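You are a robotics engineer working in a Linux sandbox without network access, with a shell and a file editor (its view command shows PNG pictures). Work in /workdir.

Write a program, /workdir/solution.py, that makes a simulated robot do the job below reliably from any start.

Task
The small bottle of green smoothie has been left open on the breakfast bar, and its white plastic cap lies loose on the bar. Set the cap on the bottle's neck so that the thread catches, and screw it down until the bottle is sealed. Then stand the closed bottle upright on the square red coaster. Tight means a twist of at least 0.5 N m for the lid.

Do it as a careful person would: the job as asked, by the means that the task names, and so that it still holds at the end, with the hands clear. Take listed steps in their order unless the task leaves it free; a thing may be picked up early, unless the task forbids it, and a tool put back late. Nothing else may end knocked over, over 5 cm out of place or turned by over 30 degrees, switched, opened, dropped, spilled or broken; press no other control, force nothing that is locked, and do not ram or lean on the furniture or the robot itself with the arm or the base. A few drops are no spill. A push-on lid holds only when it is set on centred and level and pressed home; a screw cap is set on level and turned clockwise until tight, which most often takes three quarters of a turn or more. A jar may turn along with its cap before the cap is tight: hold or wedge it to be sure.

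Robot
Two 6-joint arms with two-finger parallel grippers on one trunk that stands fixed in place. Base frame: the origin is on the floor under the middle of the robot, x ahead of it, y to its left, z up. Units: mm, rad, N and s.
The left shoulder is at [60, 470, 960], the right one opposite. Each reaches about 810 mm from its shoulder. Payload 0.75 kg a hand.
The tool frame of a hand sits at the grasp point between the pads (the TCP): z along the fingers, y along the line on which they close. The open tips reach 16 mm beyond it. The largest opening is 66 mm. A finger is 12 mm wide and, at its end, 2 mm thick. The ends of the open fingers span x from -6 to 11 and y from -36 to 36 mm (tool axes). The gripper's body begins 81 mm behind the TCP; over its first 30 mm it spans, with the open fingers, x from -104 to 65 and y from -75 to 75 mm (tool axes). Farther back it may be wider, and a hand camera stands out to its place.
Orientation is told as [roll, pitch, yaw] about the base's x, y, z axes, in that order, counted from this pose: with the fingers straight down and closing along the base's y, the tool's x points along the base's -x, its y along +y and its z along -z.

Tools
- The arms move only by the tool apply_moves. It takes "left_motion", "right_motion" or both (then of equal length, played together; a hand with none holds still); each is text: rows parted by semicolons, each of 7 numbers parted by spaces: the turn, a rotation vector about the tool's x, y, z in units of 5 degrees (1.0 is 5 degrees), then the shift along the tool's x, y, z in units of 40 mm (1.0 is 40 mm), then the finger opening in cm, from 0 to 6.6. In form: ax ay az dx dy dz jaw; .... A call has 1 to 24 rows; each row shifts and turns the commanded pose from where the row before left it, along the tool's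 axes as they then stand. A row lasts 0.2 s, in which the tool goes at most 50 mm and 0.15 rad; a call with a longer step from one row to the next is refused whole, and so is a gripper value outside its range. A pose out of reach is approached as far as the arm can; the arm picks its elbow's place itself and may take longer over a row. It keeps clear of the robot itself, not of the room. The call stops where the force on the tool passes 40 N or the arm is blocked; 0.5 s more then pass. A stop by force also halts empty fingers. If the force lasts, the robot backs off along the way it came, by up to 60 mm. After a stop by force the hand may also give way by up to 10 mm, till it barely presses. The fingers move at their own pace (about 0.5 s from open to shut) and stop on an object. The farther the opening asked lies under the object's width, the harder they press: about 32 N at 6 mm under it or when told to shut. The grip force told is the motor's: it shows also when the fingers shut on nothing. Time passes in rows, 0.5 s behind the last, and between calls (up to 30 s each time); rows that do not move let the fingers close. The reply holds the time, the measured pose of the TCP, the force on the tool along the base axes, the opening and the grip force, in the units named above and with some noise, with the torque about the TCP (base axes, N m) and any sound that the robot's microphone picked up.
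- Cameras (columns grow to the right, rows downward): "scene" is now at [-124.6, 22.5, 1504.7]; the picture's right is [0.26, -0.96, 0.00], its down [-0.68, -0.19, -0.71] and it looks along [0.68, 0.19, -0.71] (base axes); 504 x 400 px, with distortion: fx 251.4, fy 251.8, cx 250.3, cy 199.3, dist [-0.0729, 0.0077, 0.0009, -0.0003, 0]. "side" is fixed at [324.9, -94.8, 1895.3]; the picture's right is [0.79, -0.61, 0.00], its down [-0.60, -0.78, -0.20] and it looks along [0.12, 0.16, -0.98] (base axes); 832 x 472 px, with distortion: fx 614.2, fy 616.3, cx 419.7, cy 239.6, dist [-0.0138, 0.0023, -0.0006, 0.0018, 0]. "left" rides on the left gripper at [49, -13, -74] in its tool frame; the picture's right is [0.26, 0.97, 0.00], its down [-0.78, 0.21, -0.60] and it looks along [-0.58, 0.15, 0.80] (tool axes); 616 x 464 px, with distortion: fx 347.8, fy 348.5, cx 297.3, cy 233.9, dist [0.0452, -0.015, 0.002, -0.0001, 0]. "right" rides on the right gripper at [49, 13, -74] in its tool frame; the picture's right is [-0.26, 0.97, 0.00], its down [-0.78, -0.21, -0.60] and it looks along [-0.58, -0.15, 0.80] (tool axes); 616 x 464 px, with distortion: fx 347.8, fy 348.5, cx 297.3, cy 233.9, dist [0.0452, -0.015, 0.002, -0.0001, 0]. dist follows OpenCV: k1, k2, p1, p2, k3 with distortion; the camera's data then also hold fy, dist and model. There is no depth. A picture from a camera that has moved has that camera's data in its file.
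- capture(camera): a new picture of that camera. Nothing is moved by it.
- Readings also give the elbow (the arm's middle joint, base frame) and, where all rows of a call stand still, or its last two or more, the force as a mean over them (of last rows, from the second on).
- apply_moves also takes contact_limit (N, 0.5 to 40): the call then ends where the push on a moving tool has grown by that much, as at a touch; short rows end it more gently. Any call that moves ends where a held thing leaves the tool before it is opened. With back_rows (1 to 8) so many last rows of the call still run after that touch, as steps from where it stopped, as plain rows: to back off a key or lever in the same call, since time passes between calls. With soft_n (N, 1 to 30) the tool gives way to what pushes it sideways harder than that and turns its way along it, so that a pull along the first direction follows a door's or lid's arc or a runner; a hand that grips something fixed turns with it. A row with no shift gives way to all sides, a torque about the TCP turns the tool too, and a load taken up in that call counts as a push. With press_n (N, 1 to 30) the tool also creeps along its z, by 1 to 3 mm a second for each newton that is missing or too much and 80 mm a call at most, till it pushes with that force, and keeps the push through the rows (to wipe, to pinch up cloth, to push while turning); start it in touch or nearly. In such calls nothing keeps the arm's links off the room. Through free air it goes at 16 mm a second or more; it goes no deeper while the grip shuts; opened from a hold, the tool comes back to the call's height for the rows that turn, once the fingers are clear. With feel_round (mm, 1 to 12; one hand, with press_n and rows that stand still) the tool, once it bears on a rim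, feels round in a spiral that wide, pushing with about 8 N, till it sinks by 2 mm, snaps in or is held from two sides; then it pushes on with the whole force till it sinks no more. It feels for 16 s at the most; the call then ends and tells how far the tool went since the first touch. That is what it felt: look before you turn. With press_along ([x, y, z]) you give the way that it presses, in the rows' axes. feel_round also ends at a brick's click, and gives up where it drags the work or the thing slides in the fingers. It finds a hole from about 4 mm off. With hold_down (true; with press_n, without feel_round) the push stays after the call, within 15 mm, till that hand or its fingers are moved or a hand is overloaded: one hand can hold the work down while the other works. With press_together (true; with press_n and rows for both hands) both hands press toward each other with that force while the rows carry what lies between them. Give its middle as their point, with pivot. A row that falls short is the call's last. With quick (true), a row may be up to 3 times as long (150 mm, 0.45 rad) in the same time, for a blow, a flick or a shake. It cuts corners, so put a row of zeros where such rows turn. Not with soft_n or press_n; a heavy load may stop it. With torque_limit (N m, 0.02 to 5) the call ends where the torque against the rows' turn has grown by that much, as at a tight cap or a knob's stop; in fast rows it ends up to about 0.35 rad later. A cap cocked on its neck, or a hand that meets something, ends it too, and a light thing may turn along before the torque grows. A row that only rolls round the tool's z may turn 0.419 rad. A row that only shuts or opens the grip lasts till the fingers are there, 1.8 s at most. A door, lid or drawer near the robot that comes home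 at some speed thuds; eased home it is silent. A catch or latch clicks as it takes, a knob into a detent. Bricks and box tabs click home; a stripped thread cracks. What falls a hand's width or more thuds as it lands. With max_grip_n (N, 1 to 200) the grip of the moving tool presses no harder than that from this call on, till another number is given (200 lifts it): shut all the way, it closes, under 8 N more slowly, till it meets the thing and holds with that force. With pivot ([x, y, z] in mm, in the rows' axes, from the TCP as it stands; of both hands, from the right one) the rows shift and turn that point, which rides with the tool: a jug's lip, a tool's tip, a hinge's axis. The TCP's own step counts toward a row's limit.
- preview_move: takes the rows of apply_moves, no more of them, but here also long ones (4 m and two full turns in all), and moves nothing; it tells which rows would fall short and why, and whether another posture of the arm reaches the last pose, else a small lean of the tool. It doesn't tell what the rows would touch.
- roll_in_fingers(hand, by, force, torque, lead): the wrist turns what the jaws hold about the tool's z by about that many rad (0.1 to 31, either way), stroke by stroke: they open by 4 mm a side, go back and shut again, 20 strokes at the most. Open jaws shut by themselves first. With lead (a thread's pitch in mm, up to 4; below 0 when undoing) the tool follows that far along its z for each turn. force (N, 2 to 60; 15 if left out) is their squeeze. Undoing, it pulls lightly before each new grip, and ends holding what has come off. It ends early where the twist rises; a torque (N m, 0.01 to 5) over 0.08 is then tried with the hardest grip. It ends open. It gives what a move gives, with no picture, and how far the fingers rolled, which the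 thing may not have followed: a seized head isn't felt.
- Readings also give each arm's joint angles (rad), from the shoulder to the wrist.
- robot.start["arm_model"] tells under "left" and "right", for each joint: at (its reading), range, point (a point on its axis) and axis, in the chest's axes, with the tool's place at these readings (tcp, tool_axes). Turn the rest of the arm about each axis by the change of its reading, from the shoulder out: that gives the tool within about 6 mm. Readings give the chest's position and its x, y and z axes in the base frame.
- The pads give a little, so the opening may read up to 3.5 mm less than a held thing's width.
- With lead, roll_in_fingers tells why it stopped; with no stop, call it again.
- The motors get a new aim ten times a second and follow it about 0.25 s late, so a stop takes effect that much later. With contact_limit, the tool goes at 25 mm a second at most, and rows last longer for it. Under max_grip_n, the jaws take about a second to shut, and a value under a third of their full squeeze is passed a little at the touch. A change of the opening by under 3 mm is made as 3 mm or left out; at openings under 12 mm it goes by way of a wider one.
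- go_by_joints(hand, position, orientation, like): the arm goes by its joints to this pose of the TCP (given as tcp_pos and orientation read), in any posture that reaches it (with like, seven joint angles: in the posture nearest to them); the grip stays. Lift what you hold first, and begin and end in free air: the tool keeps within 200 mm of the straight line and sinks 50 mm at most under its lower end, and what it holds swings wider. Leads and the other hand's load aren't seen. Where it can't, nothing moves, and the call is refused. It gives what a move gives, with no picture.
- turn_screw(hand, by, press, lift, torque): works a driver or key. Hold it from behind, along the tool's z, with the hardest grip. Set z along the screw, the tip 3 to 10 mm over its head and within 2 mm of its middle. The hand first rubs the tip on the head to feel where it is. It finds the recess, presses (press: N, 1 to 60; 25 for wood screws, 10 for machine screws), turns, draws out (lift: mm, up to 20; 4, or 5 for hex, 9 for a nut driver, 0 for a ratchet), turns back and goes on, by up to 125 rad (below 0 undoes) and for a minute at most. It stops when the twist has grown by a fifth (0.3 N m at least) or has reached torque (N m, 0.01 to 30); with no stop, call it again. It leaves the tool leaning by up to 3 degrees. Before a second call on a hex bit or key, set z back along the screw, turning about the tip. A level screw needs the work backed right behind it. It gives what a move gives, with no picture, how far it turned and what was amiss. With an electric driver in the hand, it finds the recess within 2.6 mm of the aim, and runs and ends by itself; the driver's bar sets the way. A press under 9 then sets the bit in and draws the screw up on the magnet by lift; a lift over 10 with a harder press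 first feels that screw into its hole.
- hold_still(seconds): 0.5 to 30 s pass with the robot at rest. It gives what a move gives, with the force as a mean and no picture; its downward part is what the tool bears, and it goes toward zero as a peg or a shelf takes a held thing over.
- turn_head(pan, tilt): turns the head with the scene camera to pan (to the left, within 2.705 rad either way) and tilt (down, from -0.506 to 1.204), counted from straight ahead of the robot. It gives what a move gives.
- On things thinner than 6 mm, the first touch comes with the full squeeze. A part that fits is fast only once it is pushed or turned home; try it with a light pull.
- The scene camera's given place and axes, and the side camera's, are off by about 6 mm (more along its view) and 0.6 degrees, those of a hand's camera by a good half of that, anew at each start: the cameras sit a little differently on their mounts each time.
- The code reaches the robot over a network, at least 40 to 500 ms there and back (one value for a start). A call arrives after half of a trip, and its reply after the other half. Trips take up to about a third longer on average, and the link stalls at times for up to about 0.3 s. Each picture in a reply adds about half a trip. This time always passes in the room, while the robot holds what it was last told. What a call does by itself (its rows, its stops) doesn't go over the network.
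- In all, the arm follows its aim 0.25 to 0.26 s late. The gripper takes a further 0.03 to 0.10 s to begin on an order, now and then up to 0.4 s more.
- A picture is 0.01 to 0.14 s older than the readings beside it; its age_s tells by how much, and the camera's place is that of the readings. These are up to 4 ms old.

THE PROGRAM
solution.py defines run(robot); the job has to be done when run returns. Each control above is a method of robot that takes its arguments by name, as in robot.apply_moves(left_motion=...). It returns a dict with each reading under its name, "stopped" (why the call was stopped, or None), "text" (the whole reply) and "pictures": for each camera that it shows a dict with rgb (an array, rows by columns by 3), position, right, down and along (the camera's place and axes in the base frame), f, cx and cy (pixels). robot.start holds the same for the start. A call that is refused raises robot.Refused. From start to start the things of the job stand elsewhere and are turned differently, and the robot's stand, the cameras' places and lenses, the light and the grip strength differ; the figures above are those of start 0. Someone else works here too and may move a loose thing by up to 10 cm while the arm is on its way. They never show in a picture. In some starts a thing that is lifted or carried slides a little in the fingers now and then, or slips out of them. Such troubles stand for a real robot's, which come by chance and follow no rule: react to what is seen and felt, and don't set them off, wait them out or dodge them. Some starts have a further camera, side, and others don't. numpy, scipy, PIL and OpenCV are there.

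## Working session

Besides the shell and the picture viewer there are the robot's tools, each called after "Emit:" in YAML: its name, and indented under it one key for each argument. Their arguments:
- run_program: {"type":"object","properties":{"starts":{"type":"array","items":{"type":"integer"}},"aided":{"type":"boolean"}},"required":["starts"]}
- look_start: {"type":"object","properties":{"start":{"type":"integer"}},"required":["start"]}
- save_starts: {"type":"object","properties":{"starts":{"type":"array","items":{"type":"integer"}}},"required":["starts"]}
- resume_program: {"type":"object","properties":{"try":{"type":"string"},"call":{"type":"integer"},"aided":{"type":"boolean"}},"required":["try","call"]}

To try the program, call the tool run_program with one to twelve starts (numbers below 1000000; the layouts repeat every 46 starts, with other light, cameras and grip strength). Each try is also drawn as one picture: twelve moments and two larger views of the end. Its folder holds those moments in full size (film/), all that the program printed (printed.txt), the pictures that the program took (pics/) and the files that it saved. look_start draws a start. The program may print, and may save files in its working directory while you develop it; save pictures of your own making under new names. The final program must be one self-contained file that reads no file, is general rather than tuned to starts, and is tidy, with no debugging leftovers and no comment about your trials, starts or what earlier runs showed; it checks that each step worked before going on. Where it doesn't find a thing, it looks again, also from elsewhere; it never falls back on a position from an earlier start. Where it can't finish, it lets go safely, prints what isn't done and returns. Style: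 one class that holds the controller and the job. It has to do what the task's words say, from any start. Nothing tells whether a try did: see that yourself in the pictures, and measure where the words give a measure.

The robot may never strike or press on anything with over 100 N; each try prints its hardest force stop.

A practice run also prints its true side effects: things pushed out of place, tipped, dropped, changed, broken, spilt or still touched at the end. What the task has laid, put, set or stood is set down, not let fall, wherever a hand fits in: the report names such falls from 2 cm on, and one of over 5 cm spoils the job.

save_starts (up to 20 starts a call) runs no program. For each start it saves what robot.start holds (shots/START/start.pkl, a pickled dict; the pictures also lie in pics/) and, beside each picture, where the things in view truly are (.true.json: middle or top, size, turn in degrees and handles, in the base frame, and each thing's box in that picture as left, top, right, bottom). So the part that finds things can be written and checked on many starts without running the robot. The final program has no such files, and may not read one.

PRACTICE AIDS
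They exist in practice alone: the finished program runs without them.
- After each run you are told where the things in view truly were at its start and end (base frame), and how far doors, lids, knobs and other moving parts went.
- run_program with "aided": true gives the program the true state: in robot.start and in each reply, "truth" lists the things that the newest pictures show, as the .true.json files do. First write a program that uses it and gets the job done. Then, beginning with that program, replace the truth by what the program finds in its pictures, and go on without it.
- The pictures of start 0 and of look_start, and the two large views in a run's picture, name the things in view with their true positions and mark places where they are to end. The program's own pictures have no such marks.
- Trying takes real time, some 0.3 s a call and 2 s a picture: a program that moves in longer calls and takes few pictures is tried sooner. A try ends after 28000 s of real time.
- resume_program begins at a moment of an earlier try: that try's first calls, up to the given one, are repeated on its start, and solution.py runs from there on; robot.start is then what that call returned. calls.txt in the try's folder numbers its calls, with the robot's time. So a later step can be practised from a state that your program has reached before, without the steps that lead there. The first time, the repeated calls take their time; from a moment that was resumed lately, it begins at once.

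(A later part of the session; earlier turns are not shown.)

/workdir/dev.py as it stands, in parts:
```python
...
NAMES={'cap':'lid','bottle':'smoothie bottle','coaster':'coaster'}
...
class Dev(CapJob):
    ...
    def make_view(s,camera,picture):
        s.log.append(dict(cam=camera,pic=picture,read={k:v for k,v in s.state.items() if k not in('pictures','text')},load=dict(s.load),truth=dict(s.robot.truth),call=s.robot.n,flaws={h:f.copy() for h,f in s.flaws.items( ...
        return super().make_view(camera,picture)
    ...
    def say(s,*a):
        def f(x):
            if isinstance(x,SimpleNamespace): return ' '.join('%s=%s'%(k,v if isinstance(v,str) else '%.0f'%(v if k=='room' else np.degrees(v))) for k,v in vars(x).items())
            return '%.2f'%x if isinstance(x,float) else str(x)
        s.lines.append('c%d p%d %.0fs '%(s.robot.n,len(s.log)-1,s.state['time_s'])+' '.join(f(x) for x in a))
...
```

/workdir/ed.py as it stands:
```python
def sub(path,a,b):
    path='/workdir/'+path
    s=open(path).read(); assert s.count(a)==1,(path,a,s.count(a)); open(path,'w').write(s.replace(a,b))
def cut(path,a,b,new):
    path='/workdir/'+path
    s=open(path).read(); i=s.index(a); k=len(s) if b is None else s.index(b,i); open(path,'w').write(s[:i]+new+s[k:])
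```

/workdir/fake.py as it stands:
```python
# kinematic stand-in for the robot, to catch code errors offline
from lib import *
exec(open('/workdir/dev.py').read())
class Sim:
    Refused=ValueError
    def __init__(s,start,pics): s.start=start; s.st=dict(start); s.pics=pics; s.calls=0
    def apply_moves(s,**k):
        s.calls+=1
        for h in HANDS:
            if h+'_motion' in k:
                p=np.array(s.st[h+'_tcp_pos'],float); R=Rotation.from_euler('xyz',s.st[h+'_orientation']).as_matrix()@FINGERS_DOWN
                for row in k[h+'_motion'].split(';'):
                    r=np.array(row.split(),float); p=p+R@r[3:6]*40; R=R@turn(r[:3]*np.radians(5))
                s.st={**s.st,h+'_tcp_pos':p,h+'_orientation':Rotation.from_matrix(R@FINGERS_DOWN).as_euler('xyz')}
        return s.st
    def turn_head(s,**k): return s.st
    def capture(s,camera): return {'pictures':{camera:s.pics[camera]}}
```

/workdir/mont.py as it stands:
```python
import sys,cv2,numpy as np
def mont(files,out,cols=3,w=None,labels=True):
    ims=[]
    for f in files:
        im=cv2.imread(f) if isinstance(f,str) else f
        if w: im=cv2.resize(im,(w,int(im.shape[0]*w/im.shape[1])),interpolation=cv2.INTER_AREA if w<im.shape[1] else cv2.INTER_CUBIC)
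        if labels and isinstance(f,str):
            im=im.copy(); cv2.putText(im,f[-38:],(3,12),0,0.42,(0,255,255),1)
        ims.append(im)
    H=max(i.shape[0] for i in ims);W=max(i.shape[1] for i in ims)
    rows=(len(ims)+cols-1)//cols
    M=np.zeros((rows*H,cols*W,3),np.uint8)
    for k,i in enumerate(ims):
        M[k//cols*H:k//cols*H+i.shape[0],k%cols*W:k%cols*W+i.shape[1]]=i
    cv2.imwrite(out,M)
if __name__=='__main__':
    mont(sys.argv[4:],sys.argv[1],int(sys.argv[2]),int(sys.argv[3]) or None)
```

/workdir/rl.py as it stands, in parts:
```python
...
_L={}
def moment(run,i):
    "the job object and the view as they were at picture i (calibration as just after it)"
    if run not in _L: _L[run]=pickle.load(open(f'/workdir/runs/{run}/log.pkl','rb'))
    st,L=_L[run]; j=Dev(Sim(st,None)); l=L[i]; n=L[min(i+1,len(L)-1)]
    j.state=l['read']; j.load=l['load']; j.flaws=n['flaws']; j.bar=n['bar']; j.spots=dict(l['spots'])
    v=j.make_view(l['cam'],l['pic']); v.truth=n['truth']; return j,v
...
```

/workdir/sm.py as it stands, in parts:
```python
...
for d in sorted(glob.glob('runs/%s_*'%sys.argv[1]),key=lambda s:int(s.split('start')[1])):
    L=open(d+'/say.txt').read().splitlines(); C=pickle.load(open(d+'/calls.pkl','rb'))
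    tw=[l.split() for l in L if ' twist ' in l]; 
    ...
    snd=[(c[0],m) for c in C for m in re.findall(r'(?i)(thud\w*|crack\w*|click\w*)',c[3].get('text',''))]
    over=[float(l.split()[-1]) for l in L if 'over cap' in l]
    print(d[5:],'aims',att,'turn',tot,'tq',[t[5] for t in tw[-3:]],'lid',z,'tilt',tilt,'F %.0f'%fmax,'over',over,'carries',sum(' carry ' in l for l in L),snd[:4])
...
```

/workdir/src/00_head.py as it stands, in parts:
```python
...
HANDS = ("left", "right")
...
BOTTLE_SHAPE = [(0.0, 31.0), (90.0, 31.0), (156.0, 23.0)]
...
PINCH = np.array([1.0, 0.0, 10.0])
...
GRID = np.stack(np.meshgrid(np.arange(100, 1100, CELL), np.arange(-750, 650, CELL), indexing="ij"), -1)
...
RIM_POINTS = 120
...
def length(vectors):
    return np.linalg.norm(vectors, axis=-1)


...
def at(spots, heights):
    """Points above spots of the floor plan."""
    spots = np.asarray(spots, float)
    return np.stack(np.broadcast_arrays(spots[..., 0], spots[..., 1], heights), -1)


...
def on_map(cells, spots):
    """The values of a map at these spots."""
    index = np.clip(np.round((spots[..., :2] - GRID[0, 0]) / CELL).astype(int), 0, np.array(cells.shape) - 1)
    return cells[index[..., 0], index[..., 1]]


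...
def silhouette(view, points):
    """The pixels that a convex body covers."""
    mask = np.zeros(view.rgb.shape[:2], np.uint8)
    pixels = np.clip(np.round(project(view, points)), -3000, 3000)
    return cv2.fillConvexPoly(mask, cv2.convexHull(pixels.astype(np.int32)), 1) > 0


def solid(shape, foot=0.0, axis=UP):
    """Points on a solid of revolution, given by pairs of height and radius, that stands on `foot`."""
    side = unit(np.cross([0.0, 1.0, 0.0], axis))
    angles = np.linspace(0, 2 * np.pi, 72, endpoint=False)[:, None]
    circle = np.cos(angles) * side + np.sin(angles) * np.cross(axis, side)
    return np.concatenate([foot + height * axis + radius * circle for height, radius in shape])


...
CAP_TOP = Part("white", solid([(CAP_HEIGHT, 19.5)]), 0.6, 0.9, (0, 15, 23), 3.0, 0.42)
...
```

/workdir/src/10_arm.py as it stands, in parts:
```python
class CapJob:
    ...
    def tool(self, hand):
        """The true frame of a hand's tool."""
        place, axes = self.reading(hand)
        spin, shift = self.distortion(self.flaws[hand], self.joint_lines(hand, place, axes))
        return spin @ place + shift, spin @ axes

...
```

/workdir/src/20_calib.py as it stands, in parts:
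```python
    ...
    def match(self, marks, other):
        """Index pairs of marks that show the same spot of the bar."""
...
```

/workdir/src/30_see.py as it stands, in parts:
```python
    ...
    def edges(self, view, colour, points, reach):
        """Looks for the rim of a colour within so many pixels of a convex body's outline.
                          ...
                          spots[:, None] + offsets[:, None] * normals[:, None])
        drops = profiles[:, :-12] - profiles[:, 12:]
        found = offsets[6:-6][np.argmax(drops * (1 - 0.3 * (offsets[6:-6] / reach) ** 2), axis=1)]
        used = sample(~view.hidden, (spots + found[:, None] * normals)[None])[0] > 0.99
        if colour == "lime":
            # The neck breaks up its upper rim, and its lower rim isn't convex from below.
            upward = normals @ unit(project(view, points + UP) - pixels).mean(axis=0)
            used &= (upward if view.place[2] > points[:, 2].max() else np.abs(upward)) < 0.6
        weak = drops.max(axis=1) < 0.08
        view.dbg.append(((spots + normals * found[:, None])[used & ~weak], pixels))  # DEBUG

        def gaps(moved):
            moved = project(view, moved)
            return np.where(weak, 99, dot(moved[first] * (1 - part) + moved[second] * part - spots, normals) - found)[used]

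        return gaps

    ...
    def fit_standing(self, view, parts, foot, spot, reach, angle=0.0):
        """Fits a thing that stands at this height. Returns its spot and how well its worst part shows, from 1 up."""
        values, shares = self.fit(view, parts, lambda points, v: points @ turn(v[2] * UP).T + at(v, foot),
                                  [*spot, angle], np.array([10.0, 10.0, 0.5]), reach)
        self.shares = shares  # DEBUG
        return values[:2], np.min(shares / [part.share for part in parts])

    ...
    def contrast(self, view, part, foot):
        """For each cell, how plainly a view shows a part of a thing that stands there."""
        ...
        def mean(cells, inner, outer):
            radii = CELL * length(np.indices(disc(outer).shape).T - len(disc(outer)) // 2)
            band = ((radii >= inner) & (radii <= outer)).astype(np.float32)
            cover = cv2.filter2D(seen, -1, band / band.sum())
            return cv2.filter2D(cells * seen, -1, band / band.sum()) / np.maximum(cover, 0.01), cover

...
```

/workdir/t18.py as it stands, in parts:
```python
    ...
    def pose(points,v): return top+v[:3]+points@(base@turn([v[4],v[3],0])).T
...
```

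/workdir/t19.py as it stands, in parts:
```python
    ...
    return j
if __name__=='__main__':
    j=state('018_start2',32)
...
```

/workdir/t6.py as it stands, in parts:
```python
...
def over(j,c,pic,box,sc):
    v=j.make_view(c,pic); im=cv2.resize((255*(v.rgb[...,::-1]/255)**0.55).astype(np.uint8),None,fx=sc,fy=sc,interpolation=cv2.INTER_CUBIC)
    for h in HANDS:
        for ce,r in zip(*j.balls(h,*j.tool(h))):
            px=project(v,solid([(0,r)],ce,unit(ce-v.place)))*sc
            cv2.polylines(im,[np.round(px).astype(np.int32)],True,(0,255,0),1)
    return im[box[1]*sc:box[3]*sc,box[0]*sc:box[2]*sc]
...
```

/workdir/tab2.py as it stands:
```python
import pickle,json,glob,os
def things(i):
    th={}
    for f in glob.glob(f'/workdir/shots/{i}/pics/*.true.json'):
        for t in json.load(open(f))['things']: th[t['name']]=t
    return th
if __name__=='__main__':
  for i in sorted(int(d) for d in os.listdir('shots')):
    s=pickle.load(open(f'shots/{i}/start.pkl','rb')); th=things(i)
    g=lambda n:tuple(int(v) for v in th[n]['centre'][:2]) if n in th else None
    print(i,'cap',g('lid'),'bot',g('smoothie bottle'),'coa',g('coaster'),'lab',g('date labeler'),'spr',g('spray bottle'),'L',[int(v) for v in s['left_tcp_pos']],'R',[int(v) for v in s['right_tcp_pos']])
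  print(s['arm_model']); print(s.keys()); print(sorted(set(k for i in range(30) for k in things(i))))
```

View /workdir/tmp/m.png

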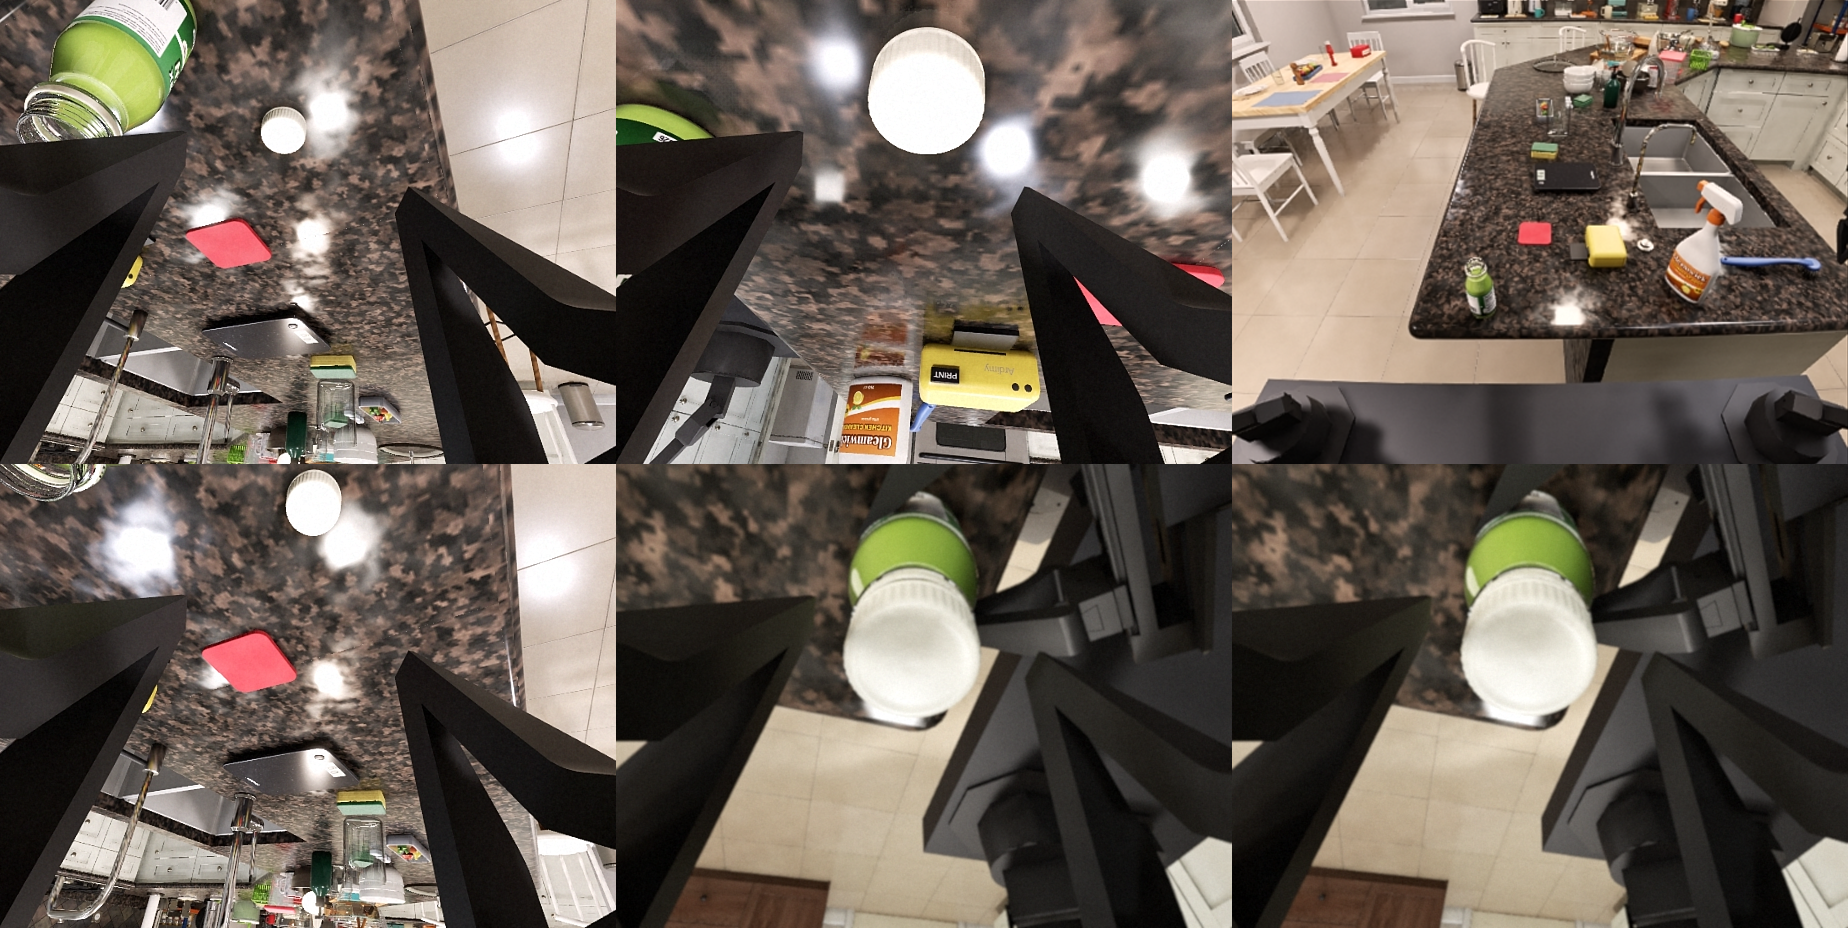

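```bash
cd /workdir && cat > t28.py <<'EOF'
from rl import *
from rl import _L
import re,os
def overs(pat):
    for d in sorted(glob.glob('runs/'+pat)):
        run=d[5:]; C=pickle.load(open(d+'/calls.pkl','rb')); L=open(d+'/say.txt').read().splitlines()
        for k,l in enumerate(L):
            if 'over cap' in l:
                c,i=map(int,re.match(r'c(\d+) p(\d+)',l).groups())
                T={x['name']:x for x in C[c-1][3]['truth']}
                j,v=moment(run,i); h=v.camera
                if 'lid' not in T: continue
                yield run,i,j,v,np.array(T['lid']['centre'])+[0,0,7.5],l
        del _L[run]
if not os.path.exists('tmp/over.pkl'):
    D=[]
    for pat in ('020*','022*'):
        for run,i,j,v,top,l in overs(pat):
            v.rgb=v.rgb.astype(np.uint8); D.append((run,i,j.tool(v.camera),j.bar,v,top,l))
    pickle.dump(D,open('tmp/over.pkl','wb'))
D=pickle.load(open('tmp/over.pkl','rb'))
for d in D: d[4].rgb=d[4].rgb.astype(np.float32)
j,_=moment('022_start1',3)
def fit(self, view, parts, pose, guess, spread, reach):
    values = guess = np.array(guess, float)
    pixel = view.lens[0, 0] / length(pose(parts[0].outline, guess).mean(axis=0) - view.place)
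    allowed = [max(1.5, pixel * part.within) for part in parts]
    for stage in reach * np.array([1, 0.6, 0.3, 0.15]):
        view.dbg = []  # DEBUG
        rims = [self.edges(view, part.colour, pose(part.outline, values), max(2, pixel * max(stage, 1.5 * part.within))) for part in parts]
        def gaps(trial):
            return [rim(pose(part.outline, trial)) / scale for rim, part, scale in zip(rims, parts, allowed)]
        values = least_squares(lambda trial: np.concatenate([*gaps(trial), 1.5 * (trial - guess) / spread]), values, loss="cauchy", f_scale=max(stage / 4, 0.4), x_scale=spread).x
    return values, np.array([np.sum(np.abs(gap) < 1) / max(len(gap), RIM_POINTS / 4) for gap in gaps(values)])
if __name__=='__main__':
  ims=[]
  for R,Rt in ((19.75,18.9),(20.3,19.4),(20.7,19.8)):
    parts=[CAP_TOP._replace(outline=solid(s),within=0.6) for s in ([(0,Rt)],[(0,Rt),(-1.3,R),(-15.3,R)])]
    E=[]
    for run,i,(p,A),bar,v,top,l in D[::2]:
        v.hidden[:]=False; z=top[2]-915+bar
        g=(p+A@PINCH)[:2]
        w,s=fit(j,v,parts,lambda pts,w:pts+at(w,z),g,np.full(2,8.),7.)
        w3,s3=fit(j,v,parts,lambda pts,w:pts+w,at(w,z),np.full(3,8.),3.)
        E.append([top[2]>1000,*s,*s3,w3[2]-z,length(w3[:2]-w)])
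    E=np.array(E)
    for k in (0,1): print(R,Rt,'neck' if k else 'bar',(E[:,0]==k).sum(),E[E[:,0]==k,1:].mean(0),E[E[:,0]==k,1:].std(0),E[E[:,0]==k,1:3].min(0))
EOF
time python3 t28.py
```

```text
19.75 18.9 bar 16 [0.69 0.91 0.82 0.95 1.68 1.04] [0.12 0.08 0.13 0.05 0.61 0.3 ] [0.5 0.7]
19.75 18.9 neck 24 [0.54 0.7  0.67 0.75 2.07 1.32] [0.17 0.08 0.07 0.08 1.16 0.7 ] [0.12 0.49]
20.3 19.4 bar 16 [ 0.84  0.87  0.83  0.96 -0.83  0.68] [0.1  0.11 0.12 0.05 0.48 0.51] [0.63 0.61]
20.3 19.4 neck 24 [ 0.65  0.67  0.67  0.73 -0.17  0.64] [0.07 0.08 0.08 0.07 1.02 0.57] [0.51 0.54]
20.7 19.8 bar 16 [ 0.76  0.51  0.83  0.96 -2.73  1.92] [0.12 0.11 0.12 0.05 0.42 0.65] [0.53 0.27]
20.7 19.8 neck 24 [ 0.59  0.56  0.66  0.71 -1.69  1.49] [0.09 0.08 0.1  0.07 1.24 0.88] [0.4  0.41]
real	1m12.659s
user	0m49.663s
sys	0m1.637s
```

```bash
cd /workdir && cat > mk.py <<'EOF'
# collects views with truth from runs
from rl import *
from rl import _L
D=[]
for d in sorted(glob.glob('runs/022*'))+['runs/020_start%d'%k for k in (4,6,7)]:
    run=d[5:]; C=pickle.load(open(d+'/calls.pkl','rb')); moment(run,0); L=_L[run][1]; known={}
    fl,bar,_,_=pickle.load(open(d+'/cal.pkl','rb'))
    for c in C:
        for x in c[3].get('truth') or []: known.setdefault(x['name'],x)
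    n=0
    for i,l in enumerate(L):
        for c in C[n:l['call']]:
            for x in c[3].get('truth') or []: known[x['name']]=x
        n=l['call']
        if any(l['load'].values()): continue
        j,v=moment(run,i)
        if i<12: j.flaws,j.bar=fl,bar; v=j.make_view(l['cam'],l['pic'])
        p,A=j.tool(v.camera if v.camera in HANDS else 'left')
        if v.camera in HANDS and (p[2]<j.bar+150): continue
        v.rgb=v.rgb.astype(np.uint8); v.marks=None
        D.append((run,i,j.bar,v,{k:np.array(known[n]['centre']) for k,n in NAMES.items()},[x['name'] for x in C[n-1][3]['truth']]))
    del _L[run]
pickle.dump(D,open('tmp/views.pkl','wb')); print(len(D))
EOF
python3 mk.py; cat > t29.py <<'EOF'
from rl import *
D=pickle.load(open('tmp/views.pkl','rb'))
j,_=moment('022_start1',3)
TOP=CAP_TOP; SIL=CAP_TOP._replace(outline=solid([(15,19.3),(13.7,20.2),(0,20.2)]))
R=[]
k=int(sys.argv[1])
for run,i,bar,v,T,vis in D[k::2]:
    v.rgb=v.rgb.astype(np.float32); j.bar=bar
    v.hidden|=silhouette(v,solid(BOTTLE_SHAPE,at(T['bottle'],bar)))
    score=j.contrast(v,TOP,bar)/TOP.contrast
    peaks=(score==ndimage.maximum_filter(score,9))&(score>0.6)
    for spot in GRID[peaks][np.argsort(-score[peaks])[:4]]:
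        true=T['cap'][2]<930 and length(spot-T['cap'][:2])<22
        row=[true,on_map(score,spot)]
        for parts in ([TOP],[SIL],[TOP,SIL]):
            s,q=j.fit_standing(v,parts,bar,spot,4.0); row+=list(j.shares)
        R.append((run,i,v.camera,spot,length(v.place-at(spot,bar)),row))
    v.rgb=None
pickle.dump(R,open('tmp/r%d.pkl'%k,'wb'))
EOF
(python3 t29.py 0 & python3 t29.py 1; wait); cat > t30.py <<'EOF'
import pickle,numpy as np
np.set_printoptions(precision=2,suppress=True,linewidth=190)
R=pickle.load(open('tmp/r0.pkl','rb'))+pickle.load(open('tmp/r1.pkl','rb'))
for cam in (['scene'],['left','right']):
    A=np.array([r[5] for r in R if r[2] in cam]); t=A[:,0]>0
    print(cam,t.sum(),(~t).sum())
    for n,x in (('true',A[t]),('false',A[~t])): print(n,'\n',np.percentile(x[:,1:],[0,5,25,50,75,95,100],axis=0))
    for r in R:
        if r[2] in cam and not r[5][0] and r[5][1]>1 and r[5][2]>0.55: print(r[:3],r[3],int(r[4]),np.array(r[5]))
EOF
python3 t30.py
```

```text
352
['scene'] 32 57
true 
 [[1.3  0.98 0.82 0.97 0.74]
 [1.33 0.99 0.83 0.99 0.75]
 [1.42 1.   0.86 1.   0.83]
 [1.46 1.   1.   1.   0.85]
 [1.52 1.   1.   1.   0.88]
 [1.6  1.   1.   1.   0.95]
 [1.68 1.   1.   1.   0.99]]
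false 
 [[0.6  0.38 0.42 0.27 0.46]
 [0.62 0.52 0.57 0.42 0.51]
 [0.64 0.6  0.69 0.48 0.66]
 [0.66 0.68 0.74 0.53 0.72]
 [0.71 0.71 0.81 0.66 0.78]
 [0.79 0.86 1.   0.8  1.  ]
 [0.79 1.   1.   0.97 1.  ]]
['left', 'right'] 152 599
true 
 [[0.68 0.62 0.53 0.58 0.53]
 [1.1  0.82 0.78 0.82 0.78]
 [1.41 0.97 0.94 0.97 0.94]
 [1.53 0.98 1.   0.98 1.  ]
 [1.64 0.99 1.   1.   1.  ]
 [1.83 1.   1.   1.   1.  ]
 [1.94 1.   1.   1.   1.  ]]
false 
 [[0.6  0.16 0.   0.05 0.  ]
 [0.63 0.41 0.31 0.37 0.24]
 [0.71 0.56 0.56 0.54 0.46]
 [0.81 0.65 0.69 0.63 0.61]
 [0.95 0.75 0.8  0.73 0.78]
 [1.17 0.92 0.92 0.91 0.91]
 [1.92 1.   1.   1.   1.  ]]
('022_start1', 4, 'left') [415.   62.5] 309 [0.   1.15 0.89 0.91 0.78 0.86]
('022_start1', 6, 'right') [ 395.  -257.5] 324 [0.   1.14 0.86 0.71 0.89 0.61]
('022_start1', 8, 'right') [ 412.5 -105. ] 291 [0.   1.07 0.65 0.71 0.6  0.7 ]
('022_start1', 10, 'right') [ 377.5 -105. ] 298 [0.   1.07 0.91 0.8  0.89 0.81]
('022_start1', 20, 'left') [510.  132.5] 307 [0.   1.18 0.98 0.81 1.   0.8 ]
('022_start1', 44, 'left') [782.5 -17.5] 647 [0.   1.5  0.83 0.22 0.82 0.32]
('022_start1', 47, 'left') [467.5 110. ] 308 [0.   1.12 0.63 0.83 0.77 0.82]
('022_start1', 71, 'left') [782.5 -77.5] 681 [0.   1.81 0.64 0.3  0.65 0.21]
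('022_start1', 90, 'left') [837.5 -22.5] 630 [0.   1.02 0.95 0.57 1.   0.58]
('022_start10', 1, 'left') [412.5 137.5] 333 [0.   1.02 0.97 0.81 0.96 0.82]
('022_start10', 3, 'left') [507.5 132.5] 306 [0.   1.32 0.88 0.95 0.81 0.94]
('022_start10', 5, 'left') [325.  45.] 286 [0.   1.18 0.9  0.86 0.9  0.86]
('022_start10', 46, 'left') [512.5 147.5] 310 [0.   1.13 0.74 0.66 0.72 0.64]
('022_start11', 1, 'left') [412.5 170. ] 327 [0.   1.19 0.88 0.83 0.85 0.83]
('022_start11', 3, 'left') [517.5 182.5] 290 [0.   1.36 1.   0.78 1.   0.63]
('022_start11', 7, 'right') [ 460. -195.] 306 [0.   1.21 0.86 0.9  0.65 0.9 ]
('022_start11', 26, 'left') [410. 160.] 315 [0.   1.2  0.9  0.66 0.9  0.61]
('022_start11', 31, 'left') [392.5 162.5] 303 [0.   1.09 0.75 0.82 0.77 0.83]
('022_start11', 38, 'left') [515.  137.5] 297 [0.   1.09 0.9  0.7  0.9  0.7 ]
('022_start12', 1, 'left') [427.5 155. ] 320 [0.   1.12 0.82 0.95 0.57 0.93]
('022_start12', 5, 'left') [450.  50.] 283 [0.   1.06 0.83 0.75 0.81 0.74]
('022_start12', 5, 'left') [ 745.  -122.5] 541 [0.   1.03 0.69 1.   0.59 1.  ]
('022_start12', 36, 'left') [430.  167.5] 306 [0.   1.13 0.84 0.78 0.72 0.75]
('022_start13', 2, 'left') [292.5 150. ] 295 [0.   1.39 0.97 0.74 0.9  0.74]
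('022_start13', 2, 'left') [622.5 145. ] 393 [0.   1.13 0.73 0.74 0.64 0.72]
('022_start13', 28, 'left') [790.   42.5] 655 [0.   1.01 0.57 0.21 0.66 0.23]
('022_start13', 40, 'left') [382.5 187.5] 297 [0.   1.15 0.69 0.93 0.68 0.95]
('022_start14', 4, 'left') [447.5  85. ] 328 [0.   1.18 0.91 0.82 0.92 0.72]
('022_start14', 6, 'right') [ 452.5 -230. ] 300 [0.   1.04 0.78 0.69 0.76 0.52]
('022_start14', 12, 'left') [457.5 102.5] 366 [0.   1.06 0.59 0.71 0.65 0.65]
('022_start14', 44, 'left') [380.  157.5] 300 [0.   1.12 0.76 0.92 0.73 0.93]
('022_start15', 2, 'left') [470. 125.] 293 [0.   1.02 0.92 0.97 0.89 0.94]
('022_start15', 8, 'right') [387.5 -85. ] 302 [0.   1.11 0.82 0.65 0.82 0.62]
('022_start15', 31, 'left') [550. 110.] 400 [0.   1.07 0.84 0.88 0.78 0.86]
('022_start15', 53, 'left') [385. 150.] 309 [0.   1.06 0.75 0.89 0.79 0.88]
('022_start16', 18, 'left') [ 555. -155.] 497 [0.   1.   0.7  0.83 0.59 0.8 ]
('022_start23', 6, 'right') [ 382.5 -280. ] 321 [0.   1.25 0.88 0.6  0.88 0.61]
('022_start23', 6, 'right') [ 215.  -142.5] 308 [0.   1.16 0.63 0.63 0.41 0.58]
('022_start23', 10, 'right') [ 335.  -132.5] 310 [0.   1.05 0.84 0.85 0.81 0.88]
('022_start23', 35, 'left') [522.5  47.5] 423 [0.   1.1  0.88 0.85 0.96 0.83]
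('022_start23', 42, 'left') [505. 115.] 307 [0.   1.13 0.78 0.82 0.78 0.72]
('022_start3', 1, 'left') [582.5  27.5] 448 [0.   1.01 0.82 0.92 0.82 0.78]
('022_start9', 2, 'left') [395. -15.] 330 [0.   1.35 0.92 0.87 0.92 0.3 ]
('022_start9', 2, 'left') [465. 115.] 299 [0.   1.02 0.64 0.8  0.66 0.79]
('022_start9', 10, 'right') [ 362.5 -135. ] 310 [0.   1.16 0.93 0.91 0.91 0.9 ]
('022_start9', 48, 'left') [462.5  80. ] 291 [0.   1.22 0.76 0.93 0.78 0.87]
('022_start9', 48, 'left') [402.5 -65. ] 330 [0.   1.06 0.66 0.63 0.56 0.57]
('020_start4', 1, 'left') [847.5 -67.5] 648 [0.   1.2  0.66 0.23 0.78 0.29]
('020_start4', 5, 'right') [ 405.  -102.5] 301 [0.   1.14 0.99 0.92 0.99 0.78]
('020_start6', 8, 'right') [ 415.  -112.5] 272 [0.   1.23 0.98 0.98 0.98 0.96]
('020_start6', 36, 'left') [382.5 -62.5] 360 [0.   1.14 0.7  0.72 0.68 0.71]
('020_start7', 2, 'left') [510. 170.] 298 [0.   1.06 0.78 0.72 0.72 0.72]
('022_start1', 3, 'left') [302.5 105. ] 326 [0.   1.14 0.92 0.92 0.89 0.89]
('022_start1', 5, 'left') [392.5 -65. ] 377 [0.   1.03 0.73 0.44 0.7  0.33]
('022_start1', 43, 'left') [375.  162.5] 316 [0.   1.05 0.73 0.6  0.7  0.61]
('022_start1', 48, 'left') [377.5 135. ] 303 [0.   1.13 0.73 0.79 0.72 0.79]
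('022_start1', 56, 'left') [285.   32.5] 334 [0.   1.05 0.83 0.69 0.76 0.59]
('022_start1', 70, 'left') [460. 100.] 286 [0.   1.11 0.81 0.84 0.81 0.78]
('022_start10', 2, 'left') [ 790. -120.] 597 [0.   1.92 0.71 0.32 0.7  0.27]
('022_start10', 6, 'right') [ 435.  -207.5] 324 [0.   1.03 0.78 0.59 0.72 0.61]
('022_start10', 33, 'left') [447.5 117.5] 327 [0.   1.16 0.92 0.77 0.89 0.77]
('022_start10', 33, 'left') [370. -30.] 365 [0.   1.09 0.78 0.82 0.88 0.55]
('022_start10', 47, 'left') [397.5 140. ] 321 [0.   1.07 0.83 0.85 0.78 0.88]
('022_start11', 2, 'left') [470.  167.5] 306 [0.   1.18 0.84 0.93 0.78 0.93]
('022_start11', 6, 'right') [ 412.5 -192.5] 300 [0.   1.11 0.84 0.84 0.83 0.7 ]
('022_start11', 8, 'right') [380.  -87.5] 310 [0.   1.23 0.8  0.55 0.81 0.62]
('022_start11', 12, 'left') [425.   77.5] 295 [0.   1.13 0.9  0.91 0.89 0.89]
('022_start11', 12, 'left') [705. -85.] 533 [0.   1.03 0.8  0.98 0.75 0.99]
('022_start11', 39, 'left') [400.  162.5] 304 [0.   1.04 0.78 0.81 0.77 0.84]
('022_start12', 4, 'left') [415. 100.] 306 [0.   1.3  1.   0.72 1.   0.67]
('022_start12', 6, 'right') [ 392.5 -290. ] 374 [0.   1.19 0.74 0.81 0.74 0.81]
('022_start12', 6, 'right') [840. -30.] 765 [0.   1.09 0.83 0.26 0.79 0.3 ]
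('022_start12', 12, 'left') [842.5 -75. ] 584 [0.   1.14 0.6  0.76 0.58 0.46]
('022_start12', 32, 'left') [452.5 210. ] 291 [0.   1.05 0.72 0.78 0.75 0.81]
('022_start13', 1, 'left') [412.5 175. ] 323 [0.   1.15 0.81 0.87 0.73 0.87]
('022_start13', 1, 'left') [490.   0.] 431 [0.   1.11 0.61 0.68 0.65 0.68]
('022_start13', 3, 'left') [535.  202.5] 283 [0.   1.09 0.61 0.64 0.61 0.44]
('022_start13', 5, 'left') [332.5 142.5] 350 [0.   1.13 1.   1.   1.   1.  ]
('022_start13', 27, 'left') [372.5 187.5] 303 [0.   1.16 0.79 0.86 0.78 0.55]
('022_start13', 32, 'left') [387.5 172.5] 302 [0.   1.22 0.86 0.81 0.84 0.82]
('022_start13', 39, 'left') [515.  177.5] 286 [0.   1.12 0.8  0.68 0.82 0.68]
('022_start14', 1, 'left') [785.  -32.5] 658 [0.   1.04 0.67 0.46 0.67 0.38]
('022_start14', 3, 'left') [435.  40.] 340 [0.   1.21 0.69 0.72 0.67 0.73]
('022_start14', 5, 'left') [402.5  67.5] 291 [0.   1.34 0.98 0.9  0.96 0.89]
('022_start14', 36, 'left') [370.  167.5] 317 [0.   1.14 0.86 0.95 0.62 0.94]
('022_start15', 7, 'right') [ 370.  -112.5] 308 [0.   1.06 0.7  0.72 0.71 0.72]
('022_start15', 30, 'left') [370. 155.] 313 [0.   1.13 0.82 0.94 0.71 0.9 ]
('022_start15', 35, 'left') [392.5 150. ] 316 [0.   1.01 0.88 0.74 0.89 0.64]
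('022_start16', 3, 'left') [522.5 137.5] 319 [0.   1.27 0.92 0.9  0.92 0.89]
('022_start16', 51, 'left') [462.5  67.5] 309 [0.   1.13 0.71 0.77 0.71 0.72]
('022_start23', 13, 'right') [260.  162.5] 386 [0.   1.07 0.58 0.04 0.61 0.02]
('022_start23', 43, 'left') [305.   -2.5] 355 [0.   1.   0.8  0.49 0.83 0.44]
('022_start8', 3, 'left') [285. -90.] 369 [0.   1.08 0.97 0.89 0.97 0.21]
('022_start9', 1, 'left') [350.  -5.] 370 [0.   1.11 0.71 0.79 0.7  0.53]
('022_start9', 1, 'left') [420.  147.5] 329 [0.   1.   0.86 0.96 0.8  0.82]
('022_start9', 5, 'left') [365.  60.] 284 [0.   1.14 0.77 0.74 0.76 0.56]
('020_start4', 2, 'left') [565. 180.] 305 [0.   1.09 0.82 0.9  0.59 0.89]
('020_start4', 6, 'right') [435. -70.] 273 [0.   1.03 0.79 0.48 0.79 0.51]
('020_start4', 48, 'left') [747.5  35. ] 451 [0.   1.01 0.75 0.72 0.76 0.72]
('020_start6', 5, 'right') [ 375.  -177.5] 354 [0.   1.29 0.87 0.78 0.91 0.82]
('020_start6', 7, 'right') [ 492.5 -335. ] 407 [0.   1.03 0.61 0.87 0.57 0.86]
('020_start6', 37, 'left') [472.5  27.5] 344 [0.   1.17 0.75 0.87 0.59 0.69]
('020_start7', 3, 'left') [407.5  65. ] 309 [0.   1.13 1.   0.83 1.   0.82]
('020_start7', 18, 'left') [372.5 167.5] 332 [0.   1.17 0.83 0.87 0.89 0.8 ]
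('020_start7', 30, 'left') [367.5 165. ] 307 [0.   1.03 0.88 0.84 0.89 0.6 ]
```

```bash
cd /workdir && python3 - <<'EOF'
from ed import *
sub('src/30_see.py','''        weak = drops.max(axis=1) < 0.08
''','''        weak = drops.max(axis=1) < 0.08
        self.drops = drops.max(axis=1)[used]  # DEBUG
''')
sub('t29.py','''        for parts in ([TOP],[SIL],[TOP,SIL]):
            s,q=j.fit_standing(v,parts,bar,spot,4.0); row+=list(j.shares)
''','''        if row[1]<0.9 and not true: continue
        s,q=j.fit_standing(v,[SIL],bar,spot,4.0); row+=[j.shares[0],*(np.percentile(j.drops,[20,40,60]) if len(j.drops) else [0,0,0])]
''')
sub('t30.py','r[5][1]>1 and r[5][2]>0.55','r[5][1]>1 and r[5][2]>0.55 and r[5][4]>0.25 or r[2] in cam and r[5][0] and r[5][4]<0.36')
EOF
(python3 t29.py 0 & python3 t29.py 1; wait); sed -i 's/for n,x in .*/for n,x in (("true",A[t]),("false",A[~t])): len(x) and print(n,"\\n",np.percentile(x[:,1:],[0,5,50,95,100],axis=0))/' t30.py; python3 t30.py
```

```text
['scene'] 32 0
true 
 [[1.3  0.82 0.39 0.52 0.56]
 [1.33 0.83 0.41 0.52 0.56]
 [1.46 1.   0.47 0.55 0.61]
 [1.6  1.   0.57 0.62 0.66]
 [1.68 1.   0.58 0.64 0.67]]
['left', 'right'] 152 197
true 
 [[ 0.68  0.53 -0.01  0.08  0.15]
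 [ 1.1   0.78  0.06  0.25  0.38]
 [ 1.53  1.    0.32  0.45  0.59]
 [ 1.83  1.    0.5   0.59  0.67]
 [ 1.94  1.    0.58  0.68  0.73]]
false 
 [[ 0.9   0.04 -0.11 -0.03  0.01]
 [ 0.91  0.34  0.01  0.04  0.07]
 [ 1.02  0.76  0.08  0.13  0.17]
 [ 1.3   0.95  0.17  0.24  0.35]
 [ 1.92  1.    0.3   0.42  0.49]]
('022_start12', 1, 'left') [485. 155.] 352 [1.   1.58 0.88 0.24 0.35 0.5 ]
('022_start12', 5, 'left') [ 745.  -122.5] 541 [0.   1.03 1.   0.22 0.25 0.38]
('022_start13', 28, 'left') [432.5 210. ] 344 [1.   1.37 0.82 0.12 0.29 0.52]
('022_start14', 32, 'left') [422.5 167.5] 316 [1.   1.32 0.78 0.06 0.25 0.37]
('022_start15', 31, 'left') [422.5 160. ] 307 [1.   1.29 0.8  0.08 0.25 0.4 ]
('022_start16', 18, 'left') [ 555. -155.] 497 [0.   1.   0.83 0.18 0.28 0.35]
('022_start23', 4, 'left') [430.   62.5] 334 [1.   1.1  0.74 0.06 0.36 0.47]
('022_start23', 6, 'right') [427.5  57.5] 474 [1.   1.75 0.9  0.14 0.25 0.66]
('022_start23', 10, 'right') [427.5  60. ] 400 [1.   1.56 1.   0.2  0.36 0.6 ]
('022_start3', 1, 'left') [435. -40.] 399 [1.   1.56 0.84 0.14 0.29 0.56]
('022_start3', 3, 'left') [437.5 -40. ] 322 [ 1.    0.97  0.71 -0.01  0.3   0.33]
('022_start3', 33, 'right') [432.5 -40. ] 364 [1.   1.52 1.   0.22 0.3  0.42]
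('022_start9', 4, 'left') [432.5  70. ] 292 [1.   1.31 0.78 0.03 0.25 0.39]
('022_start9', 4, 'left') [432.5  45. ] 296 [1.   0.76 0.53 0.01 0.08 0.15]
('022_start9', 36, 'left') [432.5  65. ] 339 [1.   1.6  0.93 0.25 0.34 0.63]
('020_start4', 1, 'left') [487.5 107.5] 331 [1.   1.09 0.78 0.06 0.21 0.4 ]
('020_start4', 3, 'left') [487.5 112.5] 300 [1.   1.08 0.82 0.18 0.27 0.38]
('022_start1', 1, 'left') [427.5 155. ] 347 [1.   1.4  0.6  0.03 0.14 0.5 ]
('022_start10', 2, 'left') [430.   57.5] 288 [1.   1.38 0.78 0.07 0.33 0.47]
('022_start10', 4, 'left') [430.  60.] 308 [1.   1.31 0.81 0.09 0.25 0.35]
('022_start10', 8, 'right') [430.  55.] 356 [1.   1.43 1.   0.2  0.35 0.52]
('022_start11', 12, 'left') [705. -85.] 533 [0.   1.03 0.98 0.23 0.32 0.43]
('022_start11', 27, 'left') [430.  212.5] 314 [1.   1.14 0.76 0.05 0.31 0.38]
('022_start12', 10, 'right') [482.5 155. ] 414 [1.   1.44 1.   0.22 0.27 0.37]
('022_start13', 1, 'left') [432.5 215. ] 329 [1.   1.67 0.94 0.25 0.35 0.49]
('022_start14', 1, 'left') [425. 170.] 336 [1.   1.42 0.84 0.14 0.24 0.41]
('022_start15', 1, 'left') [425. 165.] 341 [1.   1.32 0.82 0.16 0.3  0.38]
('022_start15', 5, 'left') [422.5 160. ] 302 [1.   1.56 1.   0.28 0.36 0.48]
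('022_start15', 30, 'left') [422.5 162.5] 341 [1.   1.59 0.93 0.22 0.35 0.5 ]
('022_start23', 13, 'right') [427.5  60. ] 332 [1.   1.86 0.92 0.19 0.31 0.68]
('022_start3', 2, 'left') [435. -40.] 419 [1.   1.61 0.93 0.16 0.26 0.61]
('022_start8', 3, 'left') [425. -45.] 326 [1.   0.83 0.7  0.   0.35 0.47]
('022_start9', 1, 'left') [432.5  67.5] 361 [1.   1.64 1.   0.26 0.32 0.63]
('022_start9', 3, 'left') [432.5  70. ] 324 [1.   1.02 0.84 0.19 0.28 0.37]
('022_start9', 5, 'left') [432.5  67.5] 322 [1.   1.67 1.   0.27 0.36 0.6 ]
('020_start6', 22, 'left') [505.  85.] 330 [1.   1.29 0.9  0.17 0.3  0.56]
('020_start7', 1, 'left') [440.  142.5] 333 [1.   0.85 0.7  0.   0.15 0.2 ]
```

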